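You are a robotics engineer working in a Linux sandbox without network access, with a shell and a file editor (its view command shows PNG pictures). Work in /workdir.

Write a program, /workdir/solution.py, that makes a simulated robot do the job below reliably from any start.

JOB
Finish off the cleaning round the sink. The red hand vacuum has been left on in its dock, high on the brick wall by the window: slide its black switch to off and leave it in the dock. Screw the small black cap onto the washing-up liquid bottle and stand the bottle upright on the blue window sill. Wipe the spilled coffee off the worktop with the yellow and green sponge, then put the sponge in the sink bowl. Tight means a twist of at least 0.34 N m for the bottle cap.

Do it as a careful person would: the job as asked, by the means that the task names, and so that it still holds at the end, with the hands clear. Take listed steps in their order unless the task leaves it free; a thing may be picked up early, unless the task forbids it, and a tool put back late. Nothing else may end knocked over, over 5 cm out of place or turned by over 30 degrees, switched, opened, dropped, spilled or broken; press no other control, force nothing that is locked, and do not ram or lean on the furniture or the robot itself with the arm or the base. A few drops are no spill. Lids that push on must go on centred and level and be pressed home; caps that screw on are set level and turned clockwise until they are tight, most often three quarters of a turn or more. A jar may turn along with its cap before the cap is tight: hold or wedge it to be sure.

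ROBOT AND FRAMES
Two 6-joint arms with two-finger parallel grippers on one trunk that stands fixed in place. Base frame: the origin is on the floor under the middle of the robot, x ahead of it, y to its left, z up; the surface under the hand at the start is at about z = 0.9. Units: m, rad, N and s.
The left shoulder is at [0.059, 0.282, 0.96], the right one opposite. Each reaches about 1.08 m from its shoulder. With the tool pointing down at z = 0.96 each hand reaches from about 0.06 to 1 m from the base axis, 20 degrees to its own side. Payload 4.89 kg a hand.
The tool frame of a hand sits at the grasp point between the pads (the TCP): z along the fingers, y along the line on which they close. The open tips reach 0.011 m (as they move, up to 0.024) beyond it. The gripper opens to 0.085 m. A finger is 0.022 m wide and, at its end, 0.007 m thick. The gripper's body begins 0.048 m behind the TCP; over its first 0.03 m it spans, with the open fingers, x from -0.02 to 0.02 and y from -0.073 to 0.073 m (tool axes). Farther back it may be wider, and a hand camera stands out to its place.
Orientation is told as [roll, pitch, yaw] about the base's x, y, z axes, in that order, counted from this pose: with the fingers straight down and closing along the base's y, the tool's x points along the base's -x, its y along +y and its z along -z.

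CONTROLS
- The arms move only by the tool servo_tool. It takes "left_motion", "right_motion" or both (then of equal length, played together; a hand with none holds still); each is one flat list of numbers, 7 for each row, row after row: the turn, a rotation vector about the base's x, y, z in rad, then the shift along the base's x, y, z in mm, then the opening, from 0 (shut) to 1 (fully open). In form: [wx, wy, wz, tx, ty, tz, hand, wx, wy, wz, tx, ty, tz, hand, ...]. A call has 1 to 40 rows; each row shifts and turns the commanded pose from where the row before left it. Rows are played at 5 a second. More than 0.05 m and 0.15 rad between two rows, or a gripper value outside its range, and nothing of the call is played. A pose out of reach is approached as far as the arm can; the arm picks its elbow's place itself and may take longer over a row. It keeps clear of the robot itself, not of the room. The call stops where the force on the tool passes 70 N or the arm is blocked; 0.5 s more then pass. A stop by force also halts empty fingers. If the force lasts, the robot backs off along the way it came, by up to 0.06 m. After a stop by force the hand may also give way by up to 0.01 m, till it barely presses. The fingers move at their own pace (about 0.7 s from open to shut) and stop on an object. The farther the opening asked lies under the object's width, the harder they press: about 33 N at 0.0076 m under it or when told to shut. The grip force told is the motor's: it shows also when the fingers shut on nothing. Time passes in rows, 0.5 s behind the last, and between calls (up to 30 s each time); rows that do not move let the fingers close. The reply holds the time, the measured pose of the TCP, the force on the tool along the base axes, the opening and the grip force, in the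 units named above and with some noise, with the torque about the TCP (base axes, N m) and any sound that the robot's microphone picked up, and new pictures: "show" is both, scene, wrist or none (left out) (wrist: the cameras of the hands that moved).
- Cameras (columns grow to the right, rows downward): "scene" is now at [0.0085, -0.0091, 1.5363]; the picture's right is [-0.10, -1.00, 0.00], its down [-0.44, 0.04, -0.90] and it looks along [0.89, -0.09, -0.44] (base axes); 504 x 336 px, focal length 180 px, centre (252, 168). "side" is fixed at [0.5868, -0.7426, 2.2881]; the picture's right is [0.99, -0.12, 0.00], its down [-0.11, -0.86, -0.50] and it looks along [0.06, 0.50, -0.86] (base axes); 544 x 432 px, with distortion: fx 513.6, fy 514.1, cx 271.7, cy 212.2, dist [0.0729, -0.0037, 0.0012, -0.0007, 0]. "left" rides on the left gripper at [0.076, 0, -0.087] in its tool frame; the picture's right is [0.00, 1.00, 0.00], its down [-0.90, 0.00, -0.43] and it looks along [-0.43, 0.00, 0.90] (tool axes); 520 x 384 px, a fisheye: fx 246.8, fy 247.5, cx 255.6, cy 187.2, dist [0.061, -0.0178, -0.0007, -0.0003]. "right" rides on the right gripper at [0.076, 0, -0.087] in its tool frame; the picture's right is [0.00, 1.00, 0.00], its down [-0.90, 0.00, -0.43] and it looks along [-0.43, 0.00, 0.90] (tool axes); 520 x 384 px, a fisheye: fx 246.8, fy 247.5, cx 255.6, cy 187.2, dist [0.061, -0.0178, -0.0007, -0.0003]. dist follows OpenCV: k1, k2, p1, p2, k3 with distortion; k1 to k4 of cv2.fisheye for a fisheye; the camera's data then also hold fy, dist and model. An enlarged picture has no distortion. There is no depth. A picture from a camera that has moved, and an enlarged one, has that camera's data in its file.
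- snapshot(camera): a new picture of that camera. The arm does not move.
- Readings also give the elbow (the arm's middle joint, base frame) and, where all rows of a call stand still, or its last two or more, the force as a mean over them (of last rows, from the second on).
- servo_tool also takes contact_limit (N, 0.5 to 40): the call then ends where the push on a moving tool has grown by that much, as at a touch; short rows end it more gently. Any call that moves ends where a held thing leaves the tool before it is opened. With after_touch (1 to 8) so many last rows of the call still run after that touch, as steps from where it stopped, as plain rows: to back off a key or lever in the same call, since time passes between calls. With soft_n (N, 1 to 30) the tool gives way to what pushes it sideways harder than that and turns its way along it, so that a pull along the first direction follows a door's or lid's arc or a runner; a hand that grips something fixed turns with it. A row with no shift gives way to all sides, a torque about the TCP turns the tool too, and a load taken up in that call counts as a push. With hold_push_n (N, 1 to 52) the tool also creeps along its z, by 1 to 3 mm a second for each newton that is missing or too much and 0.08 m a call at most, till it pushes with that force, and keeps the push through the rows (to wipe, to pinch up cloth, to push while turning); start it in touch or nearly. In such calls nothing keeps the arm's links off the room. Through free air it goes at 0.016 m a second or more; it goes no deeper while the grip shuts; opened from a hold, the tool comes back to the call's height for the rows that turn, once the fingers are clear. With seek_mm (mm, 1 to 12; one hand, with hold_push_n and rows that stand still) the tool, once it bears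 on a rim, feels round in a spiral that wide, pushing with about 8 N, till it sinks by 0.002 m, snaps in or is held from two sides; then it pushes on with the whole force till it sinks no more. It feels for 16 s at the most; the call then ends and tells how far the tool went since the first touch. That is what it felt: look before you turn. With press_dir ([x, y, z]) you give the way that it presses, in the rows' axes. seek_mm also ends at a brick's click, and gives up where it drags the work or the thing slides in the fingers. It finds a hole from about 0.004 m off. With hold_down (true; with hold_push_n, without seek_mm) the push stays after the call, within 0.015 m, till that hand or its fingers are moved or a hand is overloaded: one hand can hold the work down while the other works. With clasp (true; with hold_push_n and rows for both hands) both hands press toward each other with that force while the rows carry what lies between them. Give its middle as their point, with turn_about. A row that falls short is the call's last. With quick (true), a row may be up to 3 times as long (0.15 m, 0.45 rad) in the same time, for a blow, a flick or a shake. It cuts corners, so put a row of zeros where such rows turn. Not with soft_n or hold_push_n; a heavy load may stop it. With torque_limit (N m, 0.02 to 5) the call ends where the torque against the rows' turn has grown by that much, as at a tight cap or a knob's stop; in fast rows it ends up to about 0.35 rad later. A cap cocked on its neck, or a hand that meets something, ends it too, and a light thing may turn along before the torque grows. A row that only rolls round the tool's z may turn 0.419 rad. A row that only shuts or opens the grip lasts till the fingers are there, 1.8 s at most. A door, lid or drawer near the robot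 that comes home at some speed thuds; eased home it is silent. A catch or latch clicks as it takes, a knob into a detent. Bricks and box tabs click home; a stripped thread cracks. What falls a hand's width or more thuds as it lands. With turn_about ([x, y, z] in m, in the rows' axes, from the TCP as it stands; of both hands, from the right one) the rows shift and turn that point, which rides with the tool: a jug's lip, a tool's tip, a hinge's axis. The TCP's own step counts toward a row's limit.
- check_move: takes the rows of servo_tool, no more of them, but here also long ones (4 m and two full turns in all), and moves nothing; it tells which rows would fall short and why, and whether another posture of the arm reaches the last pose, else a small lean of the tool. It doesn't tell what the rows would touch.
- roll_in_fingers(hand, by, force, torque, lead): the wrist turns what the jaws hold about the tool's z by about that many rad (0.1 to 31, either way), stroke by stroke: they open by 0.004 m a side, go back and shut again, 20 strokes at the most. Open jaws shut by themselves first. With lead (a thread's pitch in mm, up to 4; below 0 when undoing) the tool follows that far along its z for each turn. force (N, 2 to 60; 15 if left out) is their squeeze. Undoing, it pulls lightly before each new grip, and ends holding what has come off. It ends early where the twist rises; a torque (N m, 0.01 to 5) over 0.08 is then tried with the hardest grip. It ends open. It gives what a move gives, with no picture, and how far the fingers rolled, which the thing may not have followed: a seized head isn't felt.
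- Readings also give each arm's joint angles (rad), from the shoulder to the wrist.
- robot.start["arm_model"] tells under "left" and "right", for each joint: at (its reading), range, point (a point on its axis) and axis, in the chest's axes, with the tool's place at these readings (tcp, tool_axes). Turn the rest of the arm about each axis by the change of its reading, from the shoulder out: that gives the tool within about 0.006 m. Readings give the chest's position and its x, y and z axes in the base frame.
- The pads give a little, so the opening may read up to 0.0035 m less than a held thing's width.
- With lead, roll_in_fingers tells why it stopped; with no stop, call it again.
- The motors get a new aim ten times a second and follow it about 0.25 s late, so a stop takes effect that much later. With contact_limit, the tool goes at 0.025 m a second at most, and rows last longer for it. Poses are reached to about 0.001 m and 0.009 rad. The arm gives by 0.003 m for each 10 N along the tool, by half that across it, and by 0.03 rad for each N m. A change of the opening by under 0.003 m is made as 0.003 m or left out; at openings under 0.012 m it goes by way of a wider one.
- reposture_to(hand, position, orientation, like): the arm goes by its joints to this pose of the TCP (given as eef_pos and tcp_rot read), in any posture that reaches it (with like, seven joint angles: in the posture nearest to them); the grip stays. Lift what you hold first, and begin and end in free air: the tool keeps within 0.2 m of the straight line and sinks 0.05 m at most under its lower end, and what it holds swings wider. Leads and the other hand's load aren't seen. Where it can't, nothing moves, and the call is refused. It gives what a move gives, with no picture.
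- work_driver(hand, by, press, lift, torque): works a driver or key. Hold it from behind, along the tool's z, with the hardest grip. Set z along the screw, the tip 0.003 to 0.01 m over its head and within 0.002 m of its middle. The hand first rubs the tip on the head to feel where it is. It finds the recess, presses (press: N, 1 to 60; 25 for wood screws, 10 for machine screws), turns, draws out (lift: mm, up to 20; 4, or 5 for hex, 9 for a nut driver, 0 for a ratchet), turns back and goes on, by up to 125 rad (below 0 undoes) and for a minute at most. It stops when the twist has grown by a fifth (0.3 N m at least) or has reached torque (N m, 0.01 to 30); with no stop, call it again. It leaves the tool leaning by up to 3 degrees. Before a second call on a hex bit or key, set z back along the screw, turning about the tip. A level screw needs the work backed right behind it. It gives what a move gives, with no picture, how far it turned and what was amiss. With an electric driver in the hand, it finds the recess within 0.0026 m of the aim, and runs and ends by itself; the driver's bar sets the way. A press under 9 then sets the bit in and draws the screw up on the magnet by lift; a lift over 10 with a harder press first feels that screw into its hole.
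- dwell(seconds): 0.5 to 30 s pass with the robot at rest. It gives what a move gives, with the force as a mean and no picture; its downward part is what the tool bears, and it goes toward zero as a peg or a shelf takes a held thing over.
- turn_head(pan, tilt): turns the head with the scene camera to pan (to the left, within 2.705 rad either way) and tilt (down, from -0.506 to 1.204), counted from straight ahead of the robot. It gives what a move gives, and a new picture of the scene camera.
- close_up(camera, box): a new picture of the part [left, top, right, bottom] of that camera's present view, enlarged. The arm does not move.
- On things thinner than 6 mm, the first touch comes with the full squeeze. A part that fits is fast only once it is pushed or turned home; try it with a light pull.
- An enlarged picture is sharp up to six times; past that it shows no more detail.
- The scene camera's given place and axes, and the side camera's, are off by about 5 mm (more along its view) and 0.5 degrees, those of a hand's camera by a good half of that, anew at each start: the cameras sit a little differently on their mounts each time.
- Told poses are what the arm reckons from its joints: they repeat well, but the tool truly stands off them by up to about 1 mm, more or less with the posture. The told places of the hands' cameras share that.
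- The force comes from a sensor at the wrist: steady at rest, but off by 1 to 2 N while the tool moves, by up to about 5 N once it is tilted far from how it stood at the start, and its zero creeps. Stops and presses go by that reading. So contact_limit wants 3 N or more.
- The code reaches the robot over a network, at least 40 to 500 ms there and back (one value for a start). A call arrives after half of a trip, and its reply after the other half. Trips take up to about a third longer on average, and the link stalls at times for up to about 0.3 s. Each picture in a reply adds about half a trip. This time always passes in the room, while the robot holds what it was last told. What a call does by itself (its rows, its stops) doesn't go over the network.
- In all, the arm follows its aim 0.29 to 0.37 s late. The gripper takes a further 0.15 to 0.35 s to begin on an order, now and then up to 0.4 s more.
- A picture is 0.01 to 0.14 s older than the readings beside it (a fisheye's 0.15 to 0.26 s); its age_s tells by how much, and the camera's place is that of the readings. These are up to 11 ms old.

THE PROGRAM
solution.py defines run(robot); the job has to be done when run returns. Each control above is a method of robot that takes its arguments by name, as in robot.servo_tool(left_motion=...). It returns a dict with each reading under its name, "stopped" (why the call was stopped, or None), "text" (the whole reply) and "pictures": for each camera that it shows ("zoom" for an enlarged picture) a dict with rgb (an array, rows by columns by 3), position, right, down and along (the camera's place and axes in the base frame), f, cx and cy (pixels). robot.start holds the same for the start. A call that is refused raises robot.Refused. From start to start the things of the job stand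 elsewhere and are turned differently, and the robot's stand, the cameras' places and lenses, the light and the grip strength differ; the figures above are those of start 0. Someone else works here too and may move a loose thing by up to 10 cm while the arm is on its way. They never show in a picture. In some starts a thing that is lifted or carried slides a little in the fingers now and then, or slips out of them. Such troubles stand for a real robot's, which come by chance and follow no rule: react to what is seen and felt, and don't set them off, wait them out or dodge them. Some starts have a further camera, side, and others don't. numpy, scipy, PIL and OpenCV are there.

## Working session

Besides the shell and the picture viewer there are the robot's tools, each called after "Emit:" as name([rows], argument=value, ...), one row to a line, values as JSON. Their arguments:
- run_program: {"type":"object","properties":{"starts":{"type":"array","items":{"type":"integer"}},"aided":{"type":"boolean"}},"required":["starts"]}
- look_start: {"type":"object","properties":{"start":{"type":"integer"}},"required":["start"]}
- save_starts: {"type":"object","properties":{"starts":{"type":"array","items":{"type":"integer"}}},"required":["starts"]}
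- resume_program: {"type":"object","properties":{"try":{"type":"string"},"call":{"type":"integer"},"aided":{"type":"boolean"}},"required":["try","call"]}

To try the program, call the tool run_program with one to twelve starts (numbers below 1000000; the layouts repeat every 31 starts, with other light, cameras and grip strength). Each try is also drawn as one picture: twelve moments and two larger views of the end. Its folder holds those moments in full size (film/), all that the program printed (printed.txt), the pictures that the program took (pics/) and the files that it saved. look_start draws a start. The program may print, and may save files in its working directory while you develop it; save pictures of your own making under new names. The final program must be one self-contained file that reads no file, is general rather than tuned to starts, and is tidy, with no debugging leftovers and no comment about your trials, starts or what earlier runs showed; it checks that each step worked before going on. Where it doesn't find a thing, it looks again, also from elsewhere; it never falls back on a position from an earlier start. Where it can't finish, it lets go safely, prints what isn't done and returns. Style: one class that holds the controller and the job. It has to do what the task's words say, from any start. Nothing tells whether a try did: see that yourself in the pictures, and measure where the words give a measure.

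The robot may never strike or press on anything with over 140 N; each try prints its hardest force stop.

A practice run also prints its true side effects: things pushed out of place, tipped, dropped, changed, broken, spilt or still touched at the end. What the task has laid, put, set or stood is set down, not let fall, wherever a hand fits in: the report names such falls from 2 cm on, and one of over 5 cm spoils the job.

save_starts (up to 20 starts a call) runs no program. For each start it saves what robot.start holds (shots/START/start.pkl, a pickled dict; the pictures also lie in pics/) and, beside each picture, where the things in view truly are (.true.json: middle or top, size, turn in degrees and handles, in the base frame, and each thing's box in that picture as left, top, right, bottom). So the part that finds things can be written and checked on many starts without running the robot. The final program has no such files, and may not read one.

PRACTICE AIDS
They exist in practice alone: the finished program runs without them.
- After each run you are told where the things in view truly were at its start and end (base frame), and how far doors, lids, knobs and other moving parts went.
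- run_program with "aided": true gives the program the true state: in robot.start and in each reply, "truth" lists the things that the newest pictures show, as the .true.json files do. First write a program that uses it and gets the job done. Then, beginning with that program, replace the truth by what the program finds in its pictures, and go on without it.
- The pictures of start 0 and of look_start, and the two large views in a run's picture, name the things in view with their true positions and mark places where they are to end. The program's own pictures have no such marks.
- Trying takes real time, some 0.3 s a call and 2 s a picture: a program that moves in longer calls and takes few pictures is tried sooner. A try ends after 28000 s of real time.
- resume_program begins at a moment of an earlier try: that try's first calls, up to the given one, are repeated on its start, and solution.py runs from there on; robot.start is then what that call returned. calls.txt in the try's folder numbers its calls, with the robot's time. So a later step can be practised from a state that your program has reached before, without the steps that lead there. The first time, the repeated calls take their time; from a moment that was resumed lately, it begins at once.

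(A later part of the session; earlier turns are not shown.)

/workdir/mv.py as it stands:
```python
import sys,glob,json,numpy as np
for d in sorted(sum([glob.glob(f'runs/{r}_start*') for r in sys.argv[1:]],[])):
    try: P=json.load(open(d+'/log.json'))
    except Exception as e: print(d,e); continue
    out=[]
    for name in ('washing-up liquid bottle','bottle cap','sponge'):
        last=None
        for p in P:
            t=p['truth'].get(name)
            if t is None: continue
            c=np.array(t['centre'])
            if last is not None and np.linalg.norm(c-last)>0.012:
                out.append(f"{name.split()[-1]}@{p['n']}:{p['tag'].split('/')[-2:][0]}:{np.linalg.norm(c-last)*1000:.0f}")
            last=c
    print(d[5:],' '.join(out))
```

```bash
cd /workdir && python3 sm.py 020; python3 mv.py 020 | sed 's/bottle@[0-9]*:stand_bottle_on_sill:[0-9]*//; s/cap@[0-9]*:free_spot_on_sill:[0-9]*//; s/cap@[0-9]*:stand_bottle_on_sill:[0-9]*//; s/sponge@[0-9]*:coffee_left:[0-9]*//; s/sponge@[0-9]*:sees_sponge_in_bowl:[0-9]*//'; for s in 020_start132 020_start130; do echo $s; sed -n '/free_spot_on_sill/,/OK stand/p' runs/$s/log.txt | cut -c1-190 | sed 's/stand_bottle_on_sill//' | sed -n '5,40p'; done
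```

```text
020_start124 td [1.1008] tw 16 [0.01, 0.41, 0.5] z 1.0846 hold [0.0416] carry [0.0416] [[0.3323, 1.0153]] cof ['(1409,)', '(0,)'] wipe [0.9399] bowl [0.7796] TR 0
020_start125 td [1.1014] tw 16 [0.02, 0.4, 0.49] z 1.0849 hold [0.0417] carry [0.0417] [[0.3337, 1.0154]] cof ['(1365,)', '(0,)'] wipe [0.937] bowl [0.7767] TR 1
020_start126 td [1.0875] tw 16 [0.01, 0.42, 0.49] z 1.0847 hold [0.0416] carry [0.0416] [[0.3322, 1.0155]] cof ['(1381,)', '(0,)'] wipe [0.9372] bowl [0.7786] TR 0
020_start127 td [1.0871] tw 16 [0.04, 0.42, 0.49] z 1.0842 hold [0.0415] carry [0.042] [[0.3332, 1.0184]] cof ['(1369,)', '(0,)'] wipe [0.9403] bowl [0.7796] TR 0
020_start128 td [1.1012] tw 16 [0.01, 0.4, 0.49] z 1.0849 hold [0.042] carry [0.0416] [[0.3328, 1.0158]] cof ['(1167,)', '(0,)'] wipe [0.9376] bowl [0.7762] TR 0
020_start129 td [1.1014] tw 16 [0.02, 0.4, 0.47] z 1.0853 hold [0.0415] carry [0.0415] [[0.3322, 1.0159]] cof ['(1372,)', '(0,)'] wipe [0.9387] bowl [0.7778] TR 0
020_start130 td [1.0875] tw 16 [0.05, 0.43, 0.5] z 1.0843 hold [0.0415] carry [0.0415] [[0.3262, 1.0189]] cof ['(1347,)', '(0,)'] wipe [0.9388] bowl [0.778] TR 0
020_start131 td [1.1012] tw 16 [0.02, 0.41, 0.47] z 1.0849 hold [0.0416] carry [0.0416] [[0.335, 1.0148]] cof ['(1397,)', '(0,)'] wipe [0.9369] bowl [0.7763] TR 1
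020_start132 td [1.102] tw 16 [0.03, 0.4, 0.49] z 1.0856 hold [0.0416] carry [0.0421] [[0.3318, 1.0312]] cof ['(1354,)', '(0,)'] wipe [0.9394] bowl [0.7801] TR 0
020_start133 td [1.1006] tw 16 [0.04, 0.42, 0.48] z 1.0839 hold [0.0416] carry [0.0416] [[0.3336, 1.0155]] cof ['(1230,)', '(0,)'] wipe [0.9369] bowl [0.7776] TR 0
020_start134 td [1.1012] tw 16 [0.02, 0.4, 0.48] z 1.0848 hold [0.0416] carry [0.0416] [[0.3339, 1.0155]] cof ['(1324,)', '(0,)'] wipe [0.9398] bowl [0.7795] TR 0
020_start7127 td [1.1009] tw 16 [0.03, 0.42, 0.51] z 1.0845 hold [0.0415] carry [0.0415] [[0.3332, 1.0158]] cof ['(1344,)', '(0,)'] wipe [0.935] bowl [0.7746] TR 0
020_start124 bottle@51:look_down_on_bottle:141     
020_start125 bottle@81:look_down_on_bottle:192     
020_start126 bottle@53:look_down_on_bottle:79     
020_start127 bottle@53:look_down_on_bottle:148     
020_start128 bottle@53:look_down_on_bottle:164     
020_start129 bottle@51:look_down_on_bottle:87     
020_start130 bottle@51:look_down_on_bottle:121     
020_start131 bottle@51:look_down_on_bottle:182     
020_start132 bottle@52:look_down_on_bottle:97     
020_start133 bottle@55:look_down_on_bottle:156     
020_start134 bottle@53:look_down_on_bottle:102     
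020_start7127 bottle@51:look_down_on_bottle:218     
020_start132
#110 t=233 /look_down_on_bottle l [-0.0126, 0.135, 1.1565] [0.0, 0.0] F [0.0, 0.2, 0.0] T [-0.03, 0.0, 0.0] w 0.0851 g 0.1
#111 t=233     find_bottle [[-0.013, 0.135, 0.897], 20] true ([-0.012, 0.138, 0.985], 13.0, 0) 0.1s
#112 t=238  l [-0.1307, 0.0922, 1.1232] [20.0, 59.0] F [-1.0, 0.8, 1.7] T [-0.21, 0.14, -0.03] w 0.0851 g 0.0
#113 t=240  l [-0.0947, 0.1059, 0.9836] [20.0, 60.0] F [-1.1, 0.8, 2.0] T [-0.23, 0.18, -0.03] w 0.0851 g 0.0
#114 t=240     bottle_stands_at True true ([-0.012, 0.138, 0.985], 13.0, 0) 0.0s
#115 t=246 /ease l [-0.0183, 0.1333, 0.9831] [20.0, 60.0] F [-1.4, 0.6, 1.6] T [-0.21, 0.1, -0.02] w 0.0851 g 0.2
#117 t=250 /grip l [-0.0183, 0.1332, 0.9832] [20.0, 60.0] F [-1.2, 0.4, 1.7] T [-0.2, 0.12, -0.03] w 0.0421 g 40.0
#118 t=252 /lift_bottle l [-0.0178, 0.1332, 0.9957] [20.0, 60.0] F [-0.9, 0.7, -0.4] T [-0.22, 0.16, -0.03] w 0.0421 g 40.7
#119 t=253 /lift_bottle/force l [-0.0182, 0.1324, 0.9959] [20.0, 60.0] F [-1.08, 0.57, -0.57] T [-0.19, 0.11, -0.01] w 0.0421 g 40.0
#120 t=257 /carry_to_sill l [0.1815, 0.2082, 0.9984] [-0.0, 59.0] F [-7.0, -0.8, 7.1] T [-0.24, 0.62, 0.01] w 0.0412 g 40.2
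#121 t=259 /carry_to_sill l [0.1849, 0.2085, 1.0388] [0.0, 61.0] F [-1.6, 0.4, 0.3] T [-0.14, 0.16, 0.02] w 0.0412 g 40.6
#122 t=260 /carry_to_sill/force l [0.1849, 0.2084, 1.0387] [0.0, 61.0] F [-1.59, 0.43, 0.34] T [-0.16, 0.16, 0.0] w 0.0412 g 39.8
#123 t=267 /carry_to_sill l [0.3315, 0.208, 1.0412] [0.0, 60.0] F [-1.5, 0.8, 0.1] T [-0.17, 0.13, -0.03] w 0.0412 g 39.5
#124 t=269 /carry_to_sill/force l [0.3316, 0.2082, 1.0411] [0.0, 60.0] F [-1.62, 0.63, 0.17] T [-0.16, 0.12, -0.01] w 0.0412 g 39.9
#125 t=270 /set_bottle_down/force l [0.3316, 0.2082, 1.0411] [0.0, 60.0] F [-1.64, 0.66, 0.19] T [-0.15, 0.14, 0.0] w 0.0412 g 39.6
#126 t=273 /set_bottle_down/touch_down l [0.3318, 0.2084, 1.0312] [0.0, 60.0] F [-0.9, 0.0, 3.2] T [-0.15, 0.08, 0.03] w 0.0412 g 39.6 stopped in row 9 (left hand): the f
#127 t=275 /set_bottle_down/force l [0.3318, 0.2084, 1.0312] [0.0, 60.0] F [-0.82, 0.03, 2.68] T [-0.15, 0.09, 0.03] w 0.0412 g 39.8
#128 t=277 /grip l [0.3318, 0.2083, 1.0312] [0.0, 60.0] F [-2.1, 0.3, 2.6] T [-0.13, 0.18, 0.04] w 0.0849 g 0.1
#129 t=279  l [0.2321, 0.2082, 1.0312] [0.0, 60.0] F [-1.1, -0.1, 2.4] T [-0.1, 0.22, 0.09] w 0.0849 g 0.0
#130 t=279     bottle_stands_at True true ([0.318, 0.206, 1.018], -2.0, 0) 0.0s
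#130 t=279 OK 
020_start130
#108 t=207 /look_down_on_bottle l [-0.0134, 0.1391, 1.1571] [0.0, -0.0] F [-0.3, 0.4, -0.2] T [-0.03, -0.05, 0.01] w 0.0852 g 0.1
#109 t=207     find_bottle [[-0.012, 0.138, 0.897], 10] true ([-0.007, 0.138, 0.985], 5.0, 0) 0.2s
#110 t=211  l [-0.1369, 0.1166, 1.1225] [10.0, 60.0] F [0.7, 3.1, 0.6] T [-0.22, 0.15, -0.33] w 0.0852 g 0.0
#111 t=213  l [-0.0959, 0.1227, 0.9834] [10.0, 60.0] F [-0.2, 2.9, 0.4] T [-0.22, 0.07, -0.33] w 0.0852 g 0.0
#112 t=213     bottle_stands_at True true ([-0.007, 0.138, 0.985], 5.0, 0) 0.0s
#113 t=218 /ease l [-0.018, 0.1372, 0.9833] [10.0, 60.0] F [0.1, 3.1, 0.5] T [-0.22, 0.1, -0.36] w 0.0852 g 0.0
#115 t=221 /grip l [-0.018, 0.1371, 0.9835] [10.0, 60.0] F [0.7, 2.6, 0.8] T [-0.17, 0.15, -0.3] w 0.0415 g 31.4
#116 t=223 /lift_bottle l [-0.0179, 0.1372, 0.9962] [10.0, 60.0] F [0.2, 2.4, -1.9] T [-0.18, 0.08, -0.28] w 0.0415 g 31.7
#117 t=224 /lift_bottle/force l [-0.0179, 0.1372, 0.9963] [10.0, 60.0] F [0.31, 2.31, -1.79] T [-0.16, 0.08, -0.25] w 0.0415 g 31.8
#118 t=228 /carry_to_sill l [0.1833, 0.2081, 0.9961] [-0.0, 60.0] F [0.5, 2.3, -1.6] T [-0.17, 0.13, -0.27] w 0.0415 g 31.6
#119 t=230 /carry_to_sill l [0.1832, 0.2086, 1.0415] [-0.0, 60.0] F [1.9, 1.5, -2.6] T [-0.11, 0.1, -0.18] w 0.0415 g 31.9
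#120 t=231 /carry_to_sill/force l [0.1832, 0.2086, 1.0413] [-0.0, 60.0] F [1.94, 1.49, -2.58] T [-0.12, 0.1, -0.19] w 0.0415 g 32.1
#121 t=238 /carry_to_sill l [0.3329, 0.208, 1.0409] [-0.0, 60.0] F [0.6, 2.6, -1.8] T [-0.2, 0.12, -0.32] w 0.0415 g 31.3
#122 t=239 /carry_to_sill/force l [0.3331, 0.2081, 1.0416] [-0.0, 60.0] F [0.58, 2.01, -1.49] T [-0.15, 0.14, -0.24] w 0.0415 g 31.9
#123 t=240 /carry_to_sill l [0.3262, 0.2086, 1.0418] [0.0, 60.0] F [0.7, 2.0, -1.8] T [-0.14, 0.12, -0.24] w 0.0415 g 31.8
#124 t=242 /set_bottle_down/force l [0.3263, 0.2085, 1.0418] [0.0, 60.0] F [0.91, 2.19, -1.96] T [-0.16, 0.14, -0.25] w 0.0415 g 31.3
#125 t=246 /set_bottle_down/touch_down l [0.3262, 0.2088, 1.0189] [-0.0, 60.0] F [1.2, 2.4, 1.3] T [-0.17, 0.18, -0.28] w 0.0415 g 31.3 stopped in row 15 (left hand): the
#126 t=247 /set_bottle_down/force l [0.3262, 0.2088, 1.0189] [-0.0, 60.0] F [1.07, 2.38, 0.97] T [-0.16, 0.15, -0.27] w 0.0415 g 31.4
#127 t=249 /grip l [0.3263, 0.2088, 1.0188] [-0.0, 60.0] F [0.6, 2.3, 0.7] T [-0.17, 0.13, -0.25] w 0.0852 g 0.0
#128 t=251  l [0.2258, 0.2083, 1.0193] [-0.0, 60.0] F [1.0, 1.9, 1.0] T [-0.14, 0.2, -0.21] w 0.0852 g 0.0
#129 t=251     bottle_stands_at True true ([0.338, 0.21, 1.018], -5.0, 0) 0.0s
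#129 t=251 OK 
```

```bash
cd /workdir && cat mk.sh && wc -l src/* && cat src/f_class.py
```

```text
#!/bin/bash
cd /workdir; cat src/[a-h]_*.py "$@" > solution.py; python3 -m pyflakes solution.py 2>/dev/null; python3 -c "import ast;ast.parse(open('solution.py').read())"; wc -l solution.py
  253 src/a_geo.py
   33 src/b_sink.py
  119 src/c_bottle.py
   54 src/e_rest.py
  662 src/f_class.py
 1121 total


# Grasps. Each gives the poses on the way in, the grasp itself last.

def neck_grasp(foot, yaw):
    grasp = pose_at(foot + NECK_HEIGHT * UP - FINGERTIP * tool(yaw, 30)[:, 2], yaw, 30)
    return [offset(grasp, up=0.09), offset(grasp, up=0.04), grasp]


def body_grasp(foot, yaw, tilt):
    grasp = offset(pose_at(foot, yaw, tilt), up=BODY_GRIP, back=0.006)
    return [offset(grasp, up=0.14, back=0.12), offset(grasp, back=0.08), grasp]


def cap_grasp(foot, yaw):
    grasp = pose_at(foot + CAP_GRIP * UP, yaw)
    return [offset(grasp, up=0.20), offset(grasp, up=0.08), grasp]


def sponge_grasp(foot, yaw, tilt):
    grasp = pose_at(foot + 0.007 * UP - (FINGERTIP - 0.001) * tool(yaw, tilt)[:, 2], yaw, tilt)
    return [offset(grasp, up=0.19), offset(grasp, up=0.08), grasp]


def steps_through(axes, poses):
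    """The turns and shifts that take a hand, which has these axes at the first pose, through the others."""
    turned = [axes] + [tool(*pose[3:]) for pose in poses[1:]]
    return [(rotation_vector(turned[k + 1] @ turned[k].T), (poses[k + 1] - poses[k])[:3]) for k in range(len(poses) - 1)]


def way_round(start, end, things):
    """The points of a short way over the drainboard on which the bottle misses these things (place, radius)."""
    def free(a, b):
        return all(gap_to_line(place, a, b) > min(radius + 0.048, gap(place, a) - 0.001, gap(place, b) - 0.001)
                   for place, radius in things)

    if free(start, end):
        return [end]
    corners = [corner for corner in level_grid(DRAINBOARD_MIDDLE, (0.20, 0.14), 0.02).reshape(-1, 3)
               if all(gap(place, corner) > radius + 0.05 for place, radius in things)
               and free(start, corner) and free(corner, end)]
    if not corners:
        raise Trouble('there is no free way for the bottle')
    return [min(corners, key=lambda corner: gap(start, corner) + gap(corner, end)), end]


class Trouble(Exception):
    """A step did not come out as it should."""


class SinkCleaner:
    """The robot's controls, in the room frame, and the job that is done with them."""

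    def __init__(self, robot):
        self.robot, self.now = robot, dict(robot.start)
        self.origin, self.turn = np.zeros(3), np.eye(3)
        self.opening = {LEFT: 1.0, RIGHT: 1.0}
        self.spill, self.sponge_tilt = None, 0.0

    # Readings

    def call(self, name, **arguments):
        reply = getattr(self.robot, name)(**arguments)
        self.now.update(reply)
        return reply

    def to_room(self, points):
        return (np.asarray(points) - self.origin) @ self.turn

    def axes(self, hand):
        return self.turn.T @ Rotation.from_euler('xyz', self.now[f'{hand}_tcp_rot']).as_matrix() @ DOWN

    def pose(self, hand):
        _, closing, fingers = self.axes(hand).T
        yaw = np.degrees(np.arctan2(-closing[0], closing[1]))
        tilt = np.degrees(np.arctan2(fingers @ heading(yaw), -fingers[2]))
        return pose_at(self.to_room(self.now[f'{hand}_eef_pos']), yaw, tilt)

    def width(self, hand):
        return self.now[f'{hand}_width']

    def force(self, hand):
        """The force on a hand at rest; its zero drifts, so only changes of it tell anything."""
        return np.array(self.call('dwell', seconds=0.6)[f'{hand}_mean force']) @ self.turn

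    # Room for the arms

    def chest(self):
        return self.to_room(self.now['chest position']), self.turn.T @ np.transpose(self.now['chest axes'])

    def arm_balls(self, hand):
        """Balls that enclose an arm as it stands."""
        middle, axes = self.chest()
        joints = arm_chain(self.robot.start['arm_model'][hand], self.now[f'{hand}_joint angles'])[0]
        return np.vstack([link_balls(joints @ axes.T + middle), hand_balls(self.pose(hand), self.width(hand) / 0.085)])

    def balls_at(self, hand, pose, opening):
        """Balls that would enclose an arm at a pose; None if that is out of reach."""
        middle, axes = self.chest()
        model = self.robot.start['arm_model'][hand]
        joints = joint_points(model, (pose[:3] - middle) @ axes, axes.T @ tool(*pose[3:]), pose[3])
        return None if joints is None else np.vstack([link_balls(joints @ axes.T + middle), hand_balls(pose, opening)])

    def room_at(self, hand, poses, opening, others=()):
        """The least clearance that an arm would have at these poses."""
        arms = [self.balls_at(hand, pose, opening) for pose in poses]
        return -1.0 if any(balls is None for balls in arms) else clearance(np.vstack(arms), others)

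    @staticmethod
    def roomiest(choices, room):
        """The first of these choices that leaves plenty of room, or else the one that leaves the most."""
        most, best = 0.002, None
        for choice in choices:
            free = room(choice)
            if free > 0.015:
                return choice
            if free > most:
                most, best = free, choice
        if best is None:
            raise Trouble('there is no room for the hand')
        return best

    # Motion

    def motion(self, hand, steps):
        """The rows for steps, each a turn (rotation vector) and a shift."""
        rows = [[*self.turn @ turn, *self.turn @ shift * 1000, self.opening[hand]] for turn, shift in steps]
        return {f'{hand}_motion': np.ravel(rows).tolist()}

    def play(self, hand, steps, **options):
        return self.call('servo_tool', **self.motion(hand, steps), **options)

    def reaches(self, hand, poses):
        """Whether the robot finds these poses, one after the other, in a hand's reach."""
        steps = steps_through(self.axes(hand), [self.pose(hand), *poses])
        return 'every row is in reach' in self.robot.check_move(**self.motion(hand, steps))['text']

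    def move(self, hand, goal, step=0.04, **options):
        """Moves straight to a pose in steps of at most this length; tells whether the robot stopped on the way.

        A plain move eases in and out; one that feels its way, with options, goes at an even pace."""
        start = self.pose(hand)
        way = goal - start
        count = int(max(np.linalg.norm(way[:3]) / step, np.hypot(*way[3:]) / 6.5) * (1.0 if options else 1.5)) + 1
        legs = -(-count // 40)
        shares = np.linspace(0, 1, -(-count // legs) + 1)
        if not options:
            shares = shares ** 2 * (3 - 2 * shares)
        for leg in range(legs):
            steps = steps_through(self.axes(hand), start + np.outer(leg + shares, way) / legs)
            if self.play(hand, steps, **options)['stopped']:
                return True
        return False

    def go(self, hand, goal, step=0.04):
        """Moves through free air and makes sure that the hand got there."""
        if self.move(hand, goal, step):
            raise Trouble(f'the {hand} hand was stopped: {self.now["stopped"]}')
        miss = np.abs(self.pose(hand) - goal)
        if miss[:3].max() > 0.006 or miss[3:].max() > 3:
            raise Trouble(f'the {hand} hand fell short of its aim')

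    def ease(self, hand, goal):
        """Goes the last stretch to a grasp, ready to stop at a touch."""
        if self.move(hand, goal, step=0.005, contact_limit=8):
            raise Trouble(f'the {hand} hand met something on its way in')

    def touch_down(self, hand, depth):
        """Lowers a hand gently by at most this depth; tells whether it met something."""
        return self.move(hand, offset(self.pose(hand), up=-depth), step=0.002, contact_limit=4)

    def grip(self, hand, opening):
        self.opening[hand] = opening
        self.play(hand, [STILL])

    def check_grip(self, hand, least, most, name):
        if not least < self.width(hand) < most:
            raise Trouble(f'the {name} is not in the fingers')

    def withdraw(self, hand):
        """Opens a hand, draws it clear of what it held and takes it to its resting pose."""
        pose = self.pose(hand)
        sideways = pose[4] > 45
        if self.opening[hand] < 0.7:
            self.grip(hand, 1.0 if sideways or hand == RIGHT else 0.7)
        if sideways and pose[2] < 1.09:
            self.move(hand, offset(pose, back=0.09), step=0.025)
            self.move(hand, offset(pose, up=0.12, back=0.12))
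        elif pose[2] < 1.125:
            self.move(hand, offset(pose, up=1.135 - pose[2]), step=0.025)
        self.opening[hand] = 1.0
        self.move(hand, REST[hand])

    # Looking

    def view(self, picture, camera, hidden=()):
        """A picture with its camera in the room frame, and a mask of where neither the robot nor hidden is in the way."""
        view = dict(picture, position=self.to_room(picture['position']))
        view.update({name: np.array(picture[name]) @ self.turn for name in ('right', 'down', 'along')})
        raised = [ball for hand in (LEFT, RIGHT) if hand != camera for ball in self.arm_balls(hand) if ball[2] > 1.08]
        view['clear'] = clear_pixels(view, [*raised, *hidden], self.opening.get(camera))
        return view

    def look(self, camera, hidden=()):
        return self.view(self.call('snapshot', camera=camera)['pictures'][camera], camera, hidden)

    def enlarge(self, camera, view, point, size):
        """A new view of this much round a point, from a camera that has not moved since it gave view."""
        middle, half = project(view, point), size / 2 * view['f'] / np.linalg.norm(point - view['position'])
        box = np.clip([middle - half, middle + half], 0, view['rgb'].shape[1::-1])
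        return self.view(self.call('close_up', camera=camera, box=box.ravel().tolist())['pictures']['zoom'], camera)

    def look_with_head(self, pan, tilt):
        picture = self.call('turn_head', pan=float(pan), tilt=float(tilt))['pictures']['scene']
        return self.view(picture, 'scene')

    def search(self, hand, find, name, hidden=()):
        """Looks from one lookout after another until find gives something."""
        for lookout in LOOKOUTS[hand]:
            self.go(hand, lookout)
            found = find(self.look(hand, hidden))
            if found is not None:
                return found
        raise Trouble(f'the {name} was not found')

    def approach(self, hand, thing, grasp, find, name):
        """Takes a hand to its grasp of a thing (foot, heading), finding it anew at each pose on the way in."""
        for index in range(2):
            self.go(hand, grasp(*thing)[index])
            seen = find(self.look(hand), thing[0], index)
            if seen is None or gap(seen[0], thing[0]) > 0.02:
                raise Trouble(f'the {name} is no longer where it was seen')
            thing = seen
        self.ease(hand, grasp(*thing)[-1])
        return thing

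    def find_room(self):
        """Fixes the room frame on the sink."""
        views = [self.view(self.robot.start['pictures'][camera], camera) for camera in ('scene', LEFT, RIGHT)]
        found = find_sink(views)
        for pan in (0.0, 0.35, -0.35):
            if found is None:
                views.append(self.look_with_head(pan, 0.75))
                found = find_sink(views)
        if found is None:
            raise Trouble('the sink was not found')
        self.origin, self.turn = found[0], about_z(found[1])

    # The vacuum

    def spot_switch(self):
        """Roughly where the switch is, by the head's camera."""
        way = self.turn @ DOCK + self.origin - self.robot.start['pictures']['scene']['position']
        for aside in (0.0, 0.3, -0.3):
            view = self.look_with_head(np.arctan2(way[1], way[0]) + aside, -0.1)
            found = find_switch(self.enlarge('scene', view, DOCK, 0.3), DOCK, 0.1)
            if found is not None:
                return found
        raise Trouble('the switch was not found')

    def sight_switch(self, lookout, near):
        """The line from the right hand's camera to the switch, as two points."""
        self.go(RIGHT, lookout)
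        view = self.look(RIGHT)
        found = find_switch(view, near, 0.03)
        if found is None:
            raise Trouble('the switch is not seen from near by')
        return view['position'], found

    def slide_switch(self, switch):
        """Feels for the handle over the switch and wipes the shut fingertips down it; tells whether it clicked."""
        tip = tool(*POINTING) @ [0.011, 0.0, 0.024]
        self.go(RIGHT, pose_at(switch + [-0.012, 0.0, 0.026] - tip, *POINTING))
        if not self.move(RIGHT, self.pose(RIGHT) + pose_at([0.045, 0.0, 0.0]), step=0.002, contact_limit=3):
            raise Trouble('the handle of the vacuum was not felt')
        self.go(RIGHT, self.pose(RIGHT) - pose_at([0.008, 0.0, 0.0]))
        idle, clicked = self.force(RIGHT)[2], False
        for _ in range(24):
            reply = self.play(RIGHT, [(np.zeros(3), np.array([-0.00015, 0.0, -0.0015]))])
            clicked = 'click' in reply['text']
            if clicked or reply['stopped'] or reply['right_contact_force'][2] - idle > 15:
                break
        self.go(RIGHT, offset(self.pose(RIGHT), up=0.004, back=0.012))
        return clicked

    def switch_off_vacuum(self):
        near = self.spot_switch()
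        self.opening[RIGHT] = 0.0
        self.go(RIGHT, UNDER_DOCK)
        try:
            aside, ahead = (pose_at(near + shift, *POINTING) for shift in ([-0.12, 0.07, 0.0], [-0.08, -0.04, 0.02]))
            sights = [self.sight_switch(aside, near), self.sight_switch(ahead, near)]
            switch, miss = crossing(sights)
            if miss > 0.005 or abs(switch[0] - near[0]) > 0.03:
                raise Trouble('the views of the switch do not agree')
            clicked = self.slide_switch(switch)
            drop = sights[1][1][2] - self.sight_switch(ahead, near)[1][2]
            if drop < (0.003 if clicked else 0.006):
                raise Trouble('the switch has not moved down')
        finally:
            self.move(RIGHT, offset(self.pose(RIGHT), back=0.04))
            self.move(RIGHT, UNDER_DOCK)

    # The bottle

    def search_bottle(self, capped):
        foot, yaw = self.search(LEFT, lambda view: find_bottle(view, DRAINBOARD_MIDDLE, 0.27, capped), 'bottle')
        return on_counter(foot), yaw

    def look_down_on_bottle(self, foot, capped):
        """Takes the left hand over the bottle, which should stand within 3 cm of foot, and finds it from there."""
        self.go(LEFT, pose_at(foot + 0.26 * UP))
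        found = find_bottle(self.look(LEFT), foot, 0.03, capped)
        if found is None:
            raise Trouble('the bottle is no longer where it was')
        return found

    def cap_room(self, cap, yaw, others):
        """The room for the left hand to take the cap with this yaw, and with a quarter turn less."""
        poses = [cap_grasp(cap, yaw - turn)[-1] for turn in (0, 45, 90)] + cap_grasp(cap, yaw - 90)[:2]
< truncated lines 330-364 >
...                              lambda view, foot, _: find_bottle(view, foot, 0.03, cap is None), 'bottle')
        turn = fold(facing - long_side, turn)
        way = way_round(foot, spot, FITTINGS + ([] if cap is None else [(cap, CAP_RADIUS)]))
        idle = self.force(LEFT)[2]
        self.grip(LEFT, 0.0)
        self.check_grip(LEFT, 0.008, 0.032, 'bottle')
        try:
            if not self.lift_bottle(0.009, idle):
                raise Trouble('the bottle did not come up')
            for point in way:
                self.go(LEFT, neck_grasp(at_height(point, foot[2] + 0.009), yaw)[-1], step=0.015)
            self.go(LEFT, neck_grasp(at_height(spot, foot[2] + 0.009), yaw + turn)[-1])
        finally:
            self.set_bottle_down(0.016)
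        self.grip(LEFT, 0.7)
        self.go(LEFT, offset(self.pose(LEFT), up=0.07), step=0.025)

    def hold_bottle(self, spot, facing, cap):
        """Takes hold of the bottle's body with the right hand while the left looks on from above; gives its foot."""
        foot, long_side = self.look_down_on_bottle(spot, capped=False)
        long_side = fold(long_side, facing)
        yaw = self.roomiest(np.linspace(np.clip(long_side, -10, 50), facing, 4), lambda yaw: self.work_room(foot, yaw, cap))
        if abs(long_side - yaw) > 20:
            raise Trouble('the bottle stands askew')
        above, before, grasp = body_grasp(foot, yaw, 65)
        self.go(RIGHT, above)
        self.go(RIGHT, before)
        if gap(self.look_down_on_bottle(foot, capped=False)[0], foot) > 0.008:
            raise Trouble('the bottle has been moved')
        self.ease(RIGHT, grasp)
        self.grip(RIGHT, 0.0)
        self.check_grip(RIGHT, 0.033, 0.052, 'bottle')
        return foot

    def measure_neck(self, foot):
        """The bottle's axis, seen with the hand turned both ways so that the error of the camera's mount cancels."""
        seen = []
        for yaw in (90, -90):
            self.go(LEFT, pose_at(foot + 0.233 * UP, yaw))
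            view = self.enlarge(LEFT, self.look(LEFT), foot + COLLAR_HEIGHT * UP, 0.07)
            place, likeness = best_place(collar_likeness, view, foot, 0.012, 0.00025)
            if likeness < 0.18:
                raise Trouble('the neck of the bottle is not seen')
            seen.append(place)
        return np.mean(seen, 0)

    def take_cap(self, cap, bottle):
        """Picks the cap up, after centring it between the fingers from two sides; gives where it stood."""
        others = np.vstack([bottle_balls(bottle), self.arm_balls(RIGHT)])
        yaw = self.roomiest(CAP_YAWS, lambda yaw: self.cap_room(cap, yaw, others))
        self.opening[LEFT] = 0.7
        cap, _ = self.approach(LEFT, (cap, 0.0), lambda foot, _: cap_grasp(foot, yaw - 90),
                               lambda view, foot, near: find_cap(view, foot, 0.02, 0.22 if near else 0.4), 'cap')
        self.grip(LEFT, 0.0)
        self.check_grip(LEFT, 0.02, 0.034, 'cap')
        self.grip(LEFT, 0.6)
        self.go(LEFT, cap_grasp(cap, yaw)[-1])
        self.grip(LEFT, 0.0)
        self.check_grip(LEFT, 0.025, 0.031, 'cap')
        return cap_grasp(cap, yaw)

    def seat_cap(self, foot):
        """Sets the cap down over the neck, feeling round if it lands on the rim; tells whether it went on."""
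        seated = foot[2] + CAPPED_HEIGHT - CAP_HEIGHT + CAP_GRIP + 0.003
        self.go(LEFT, pose_at(at_height(foot, seated + 0.04), SCREW_YAWS[0]))
        self.go(LEFT, pose_at(at_height(foot, seated + 0.02), SCREW_YAWS[0]), step=0.015)
        idle = self.force(LEFT)
        if not self.touch_down(LEFT, 0.034):
            raise Trouble('the cap did not meet the neck')
        self.play(LEFT, [STILL] * 10, hold_push_n=8)
        if self.pose(LEFT)[2] > seated + 0.006:
            self.play(LEFT, [STILL] * 3, hold_push_n=8, seek_mm=6)
        self.check_grip(LEFT, 0.025, 0.031, 'cap')
        for _ in range(4):
            side_load = at_height(self.force(LEFT) - idle, 0.0)
            if np.linalg.norm(side_load) < 1.5:
                break
            self.play(LEFT, [(np.zeros(3), 0.0005 * side_load)])
        return self.pose(LEFT)[2] < seated + 0.006

    def twist_cap(self, angle):
        """Turns the cap clockwise by this angle (rad), pressing lightly on it; gives the twist that it then takes."""
        count = int(abs(angle) / 0.11) + 1
        reply = self.play(LEFT, [(-angle / count * UP, np.zeros(3))] * count, hold_push_n=5)
        self.check_grip(LEFT, 0.025, 0.031, 'cap')
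        return reply['left_wrist_torque'][2]

    def screw_cap(self, idle):
        """Turns the cap until its twist, counted from idle, is tight; tells whether it ran down its thread before."""
        twist, turned = 0.0, 0.0
        while twist < TIGHT and turned < 4 * np.pi:
            if self.pose(LEFT)[3] < SCREW_YAWS[1]:
                self.grip(LEFT, 0.6)
                self.go(LEFT, pose_at(self.pose(LEFT)[:3], SCREW_YAWS[0]))
                self.grip(LEFT, 0.0)
            angle = 0.3 if twist < 0.1 else 0.06
            twist, turned = self.twist_cap(angle) - idle, turned + angle
        if twist >= TIGHT and turned < 2.0:
            self.twist_cap(-turned)
        return twist >= TIGHT and turned >= 2.0

    def lift_cap(self):
        """Lifts the cap a little, without tugging at it; tells whether it came."""
        return not self.move(LEFT, offset(self.pose(LEFT), up=0.025), step=0.004, contact_limit=8)

    def cap_bottle(self):
        bottle = self.search_bottle(capped=False)
        cap, _ = self.search(LEFT, lambda view: find_cap(view, DRAINBOARD_MIDDLE, 0.27, 0.48), 'cap',
                             bottle_balls(bottle[0]))
        spot, facing = self.roomiest(WORK_SPOTS, lambda choice: self.work_room(*choice, cap))
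        if gap(bottle[0], spot) > 0.012 or abs(fold(bottle[1] - facing)) > 15:
            self.shift_bottle(bottle, spot, facing, cap)
        foot = self.measure_neck(self.hold_bottle(spot, facing, cap))
        above, _, grasp = self.take_cap(cap, foot)
        try:
            self.go(LEFT, above, step=0.03)
            idle = self.now['left_wrist_torque'][2]
            for _ in range(3):
                if self.seat_cap(foot) and self.screw_cap(idle):
                    return
                if not self.lift_cap():
                    break
            raise Trouble('the cap does not run on its thread')
        except Trouble:
            if self.width(LEFT) > 0.02 and self.lift_cap():
                self.move(LEFT, above)
                self.move(LEFT, offset(grasp, up=0.012))
                self.touch_down(LEFT, 0.025)
            raise

    def free_spot_on_sill(self):
        """A spot on the sill that the left hand's camera shows to be bare."""
        for lookout in SILL_LOOKOUTS:
            self.go(LEFT, lookout)
            view = self.look(LEFT)
            for spot in SILL_SPOTS:
                if blue_share(view, spot) > 0.7:
                    return spot
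        raise Trouble('no free spot is seen on the sill')

    def stand_bottle_on_sill(self):
        spot = self.free_spot_on_sill()
        foot, long_side = self.look_down_on_bottle(self.search_bottle(capped=True)[0], capped=True)
        if gap(foot, WORK_SPOT) > 0.025 or abs(fold(long_side - 5)) > 35:
            self.shift_bottle((foot, long_side), WORK_SPOT, 5)
            foot, long_side = self.look_down_on_bottle(WORK_SPOT, capped=True)
        above, before, grasp = body_grasp(foot, np.clip(fold(long_side), -20, 20), 60)
        self.go(LEFT, above)
        self.go(LEFT, before)
        if not bottle_stands_at(self.look(LEFT), foot, long_side):
            raise Trouble('the bottle has been moved')
        self.ease(LEFT, grasp)
        idle = self.force(LEFT)[2]
        self.grip(LEFT, 0.0)
        self.check_grip(LEFT, 0.033, 0.052, 'bottle')
        try:
            if not (self.lift_bottle(0.013, idle) or self.lift_bottle(0.013, idle)):
                raise Trouble('the bottle did not come up')
            self.carry_to_sill(spot)
        finally:
            self.set_bottle_down(0.07)
        self.grip(LEFT, 1.0)
        self.go(LEFT, offset(self.pose(LEFT), back=0.1), step=0.025)
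        if not bottle_stands_at(self.look(LEFT), spot, 0.0):
            raise Trouble('the bottle is not seen standing on the sill')

    def carry_to_sill(self, spot):
        """Carries the bottle low over the drainboard and then up over a spot on the sill."""
        def holding(place, height):
            return offset(pose_at(at_height(place, height), 0, 60), back=0.006)

        low, before = self.pose(LEFT)[2], spot - [0.15, 0.0, 0.0]
        self.go(LEFT, holding(before, low), step=0.025)
        for _ in range(2):
            high = low + SILL - DRAINBOARD + 0.012
            self.go(LEFT, holding(before, high), step=0.015)
            free = self.force(LEFT)[0]
            stopped = self.move(LEFT, holding(spot, high), step=0.005, contact_limit=4)
            if gap(self.pose(LEFT), spot) < 0.04:
                if stopped or self.force(LEFT)[0] < free - 1.0:
                    self.go(LEFT, offset(self.pose(LEFT), back=0.007))  # it has met the window frame
                return
            self.go(LEFT, holding(before, high), step=0.015)            # it hangs too low and has met the sill's edge
            self.set_bottle_down(0.07)
            low = self.pose(LEFT)[2] + 0.013
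        raise Trouble('the bottle did not clear the edge of the sill')

    # The sponge

    def holds_sponge(self):
        pressed = self.width(RIGHT) > 0.085 * SPONGE_GRIP + 0.001 or self.now['right_grasp_force'] > 4
        return self.opening[RIGHT] == SPONGE_GRIP and pressed

    def check_sponge(self):
        if not self.holds_sponge():
            raise Trouble('the sponge is not in the fingers')

    def take_sponge(self):
        self.opening[RIGHT] = 1.0
        foot, long_side = self.search(RIGHT, lambda view: find_sponge(view, RIGHT_WORKTOP, 0.25), 'sponge')
        yaw, tilt = self.roomiest([(fold(long_side, middle), tilt) for tilt in (0, 15, 30) for middle in (0, -60, 60)],
                                  lambda choice: self.room_at(RIGHT, sponge_grasp(foot, *choice), 1.0))
        self.approach(RIGHT, (foot, long_side), lambda foot, long_side: sponge_grasp(foot, fold(long_side, yaw), tilt),
                      lambda view, foot, _: find_sponge(view, foot, 0.03), 'sponge')
        self.grip(RIGHT, SPONGE_GRIP)
        self.sponge_tilt = tilt
        self.go(RIGHT, offset(self.pose(RIGHT), up=0.025), step=0.012)
        self.check_sponge()

    def sponge_pose(self, place, up):
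        """The right hand's pose that holds the sponge, lying along x, this far over a place."""
        return offset(sponge_grasp(place, 0.0, self.sponge_tilt)[-1], up=up)

    def coffee_left(self):
        """What is left of the spill, as the right hand sees it past the sponge."""
        middle = (self.spill.min(0) + self.spill.max(0)) / 2
        pose = pose_at(middle + [0.09, 0.0, 0.19])
        self.go(RIGHT, pose)
        sponge = [[*pose[:3] + [ahead, 0.0, -0.022], 0.034] for ahead in (-0.025, 0.0, 0.025)]
        return find_coffee(self.look(RIGHT, sponge), middle, 0.075, 6e-5)

    def wipe(self, coffee):
        """Wipes to and fro over these points, in lanes that overlap."""
        low, high = coffee.min(0), coffee.max(0)
        ends = [high[0] + 0.025, low[0] - 0.02]
        lanes = np.linspace(high[1] - 0.01, low[1] + 0.01, int((high[1] - low[1]) / 0.028) + 1)
        places = [np.array([ends[(lane + end) % 2], y, WORKTOP]) for lane, y in enumerate(lanes) for end in (0, 1)]
        self.go(RIGHT, self.sponge_pose(places[0], 0.02), step=0.03)
        if not self.touch_down(RIGHT, 0.035):
            raise Trouble('the sponge did not meet the worktop')
        for place in places[1:]:
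            goal = self.sponge_pose(place, 0.0)
            goal[2] = self.pose(RIGHT)[2]
            if self.move(RIGHT, goal, step=0.01, hold_push_n=6, press_dir=[0.0, 0.0, -1.0]):
                raise Trouble(f'the wiping was stopped: {self.now["stopped"]}')
        self.go(RIGHT, offset(self.pose(RIGHT), up=0.03), step=0.015)
        self.check_sponge()

    def wipe_coffee(self):
        if self.spill is None:
            self.spill = self.search(RIGHT, lambda view: find_coffee(view, RIGHT_WORKTOP, RIGHT_WORKTOP_HALF, 3e-4), 'coffee')
        self.take_sponge()
        coffee = self.spill
        try:
            for _ in range(4):
                self.wipe(coffee)
                coffee = self.coffee_left()
                if coffee is None:
                    return
            raise Trouble('some coffee is left')
        except Trouble:
            self.put_sponge_down()
            raise

    def put_sponge_down(self):
        """Sets the sponge down on what lies under it, if it is still held."""
        if self.holds_sponge():
            self.touch_down(RIGHT, 0.3)

    def sees_sponge_in_bowl(self):
        self.opening[RIGHT] = 0.9
        self.go(RIGHT, pose_at(BOWL_SPOT + 0.28 * UP), step=0.03)
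        return find_sponge(self.look(RIGHT), BOWL_SPOT, 0.1) is not None

    def put_sponge_in_bowl(self):
        if not self.holds_sponge():
            if self.sees_sponge_in_bowl():
                return
            self.take_sponge()
        try:
            self.go(RIGHT, self.sponge_pose(at_height(BOWL_SPOT, WORKTOP), 0.04), step=0.03)
            self.go(RIGHT, self.sponge_pose(BOWL_SPOT, 0.02), step=0.025)
        finally:
            self.put_sponge_down()
        self.grip(RIGHT, 0.9)
        if not self.sees_sponge_in_bowl():
            raise Trouble('the sponge is not seen in the bowl')

    # The job

    def attempt(self, step, undone, tries=5, keep_hold=False):
        """Tries a step until it works, each time from a fresh look and with free hands; tells whether it did."""
        for _ in range(tries):
            try:
                step()
                trouble = None
            except (Trouble, self.robot.Refused) as error:
                trouble = error
            if trouble or not keep_hold:
                self.withdraw(LEFT)
                self.withdraw(RIGHT)
            if not trouble:
                return True
        print(f'Not done: {undone} ({trouble}).')
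        return False

    def do_job(self):
        if not self.attempt(self.find_room, 'the whole job', tries=1, keep_hold=True):
            return
        self.attempt(self.switch_off_vacuum, 'switching the vacuum off', tries=3)
        if self.attempt(self.cap_bottle, 'capping the bottle and standing it on the sill'):
            self.attempt(self.stand_bottle_on_sill, 'standing the bottle on the sill')
        self.attempt(self.wipe_coffee, 'wiping up the coffee', keep_hold=True)
        self.attempt(self.put_sponge_in_bowl, 'putting the sponge in the bowl')


def run(robot):
    SinkCleaner(robot).do_job()
```

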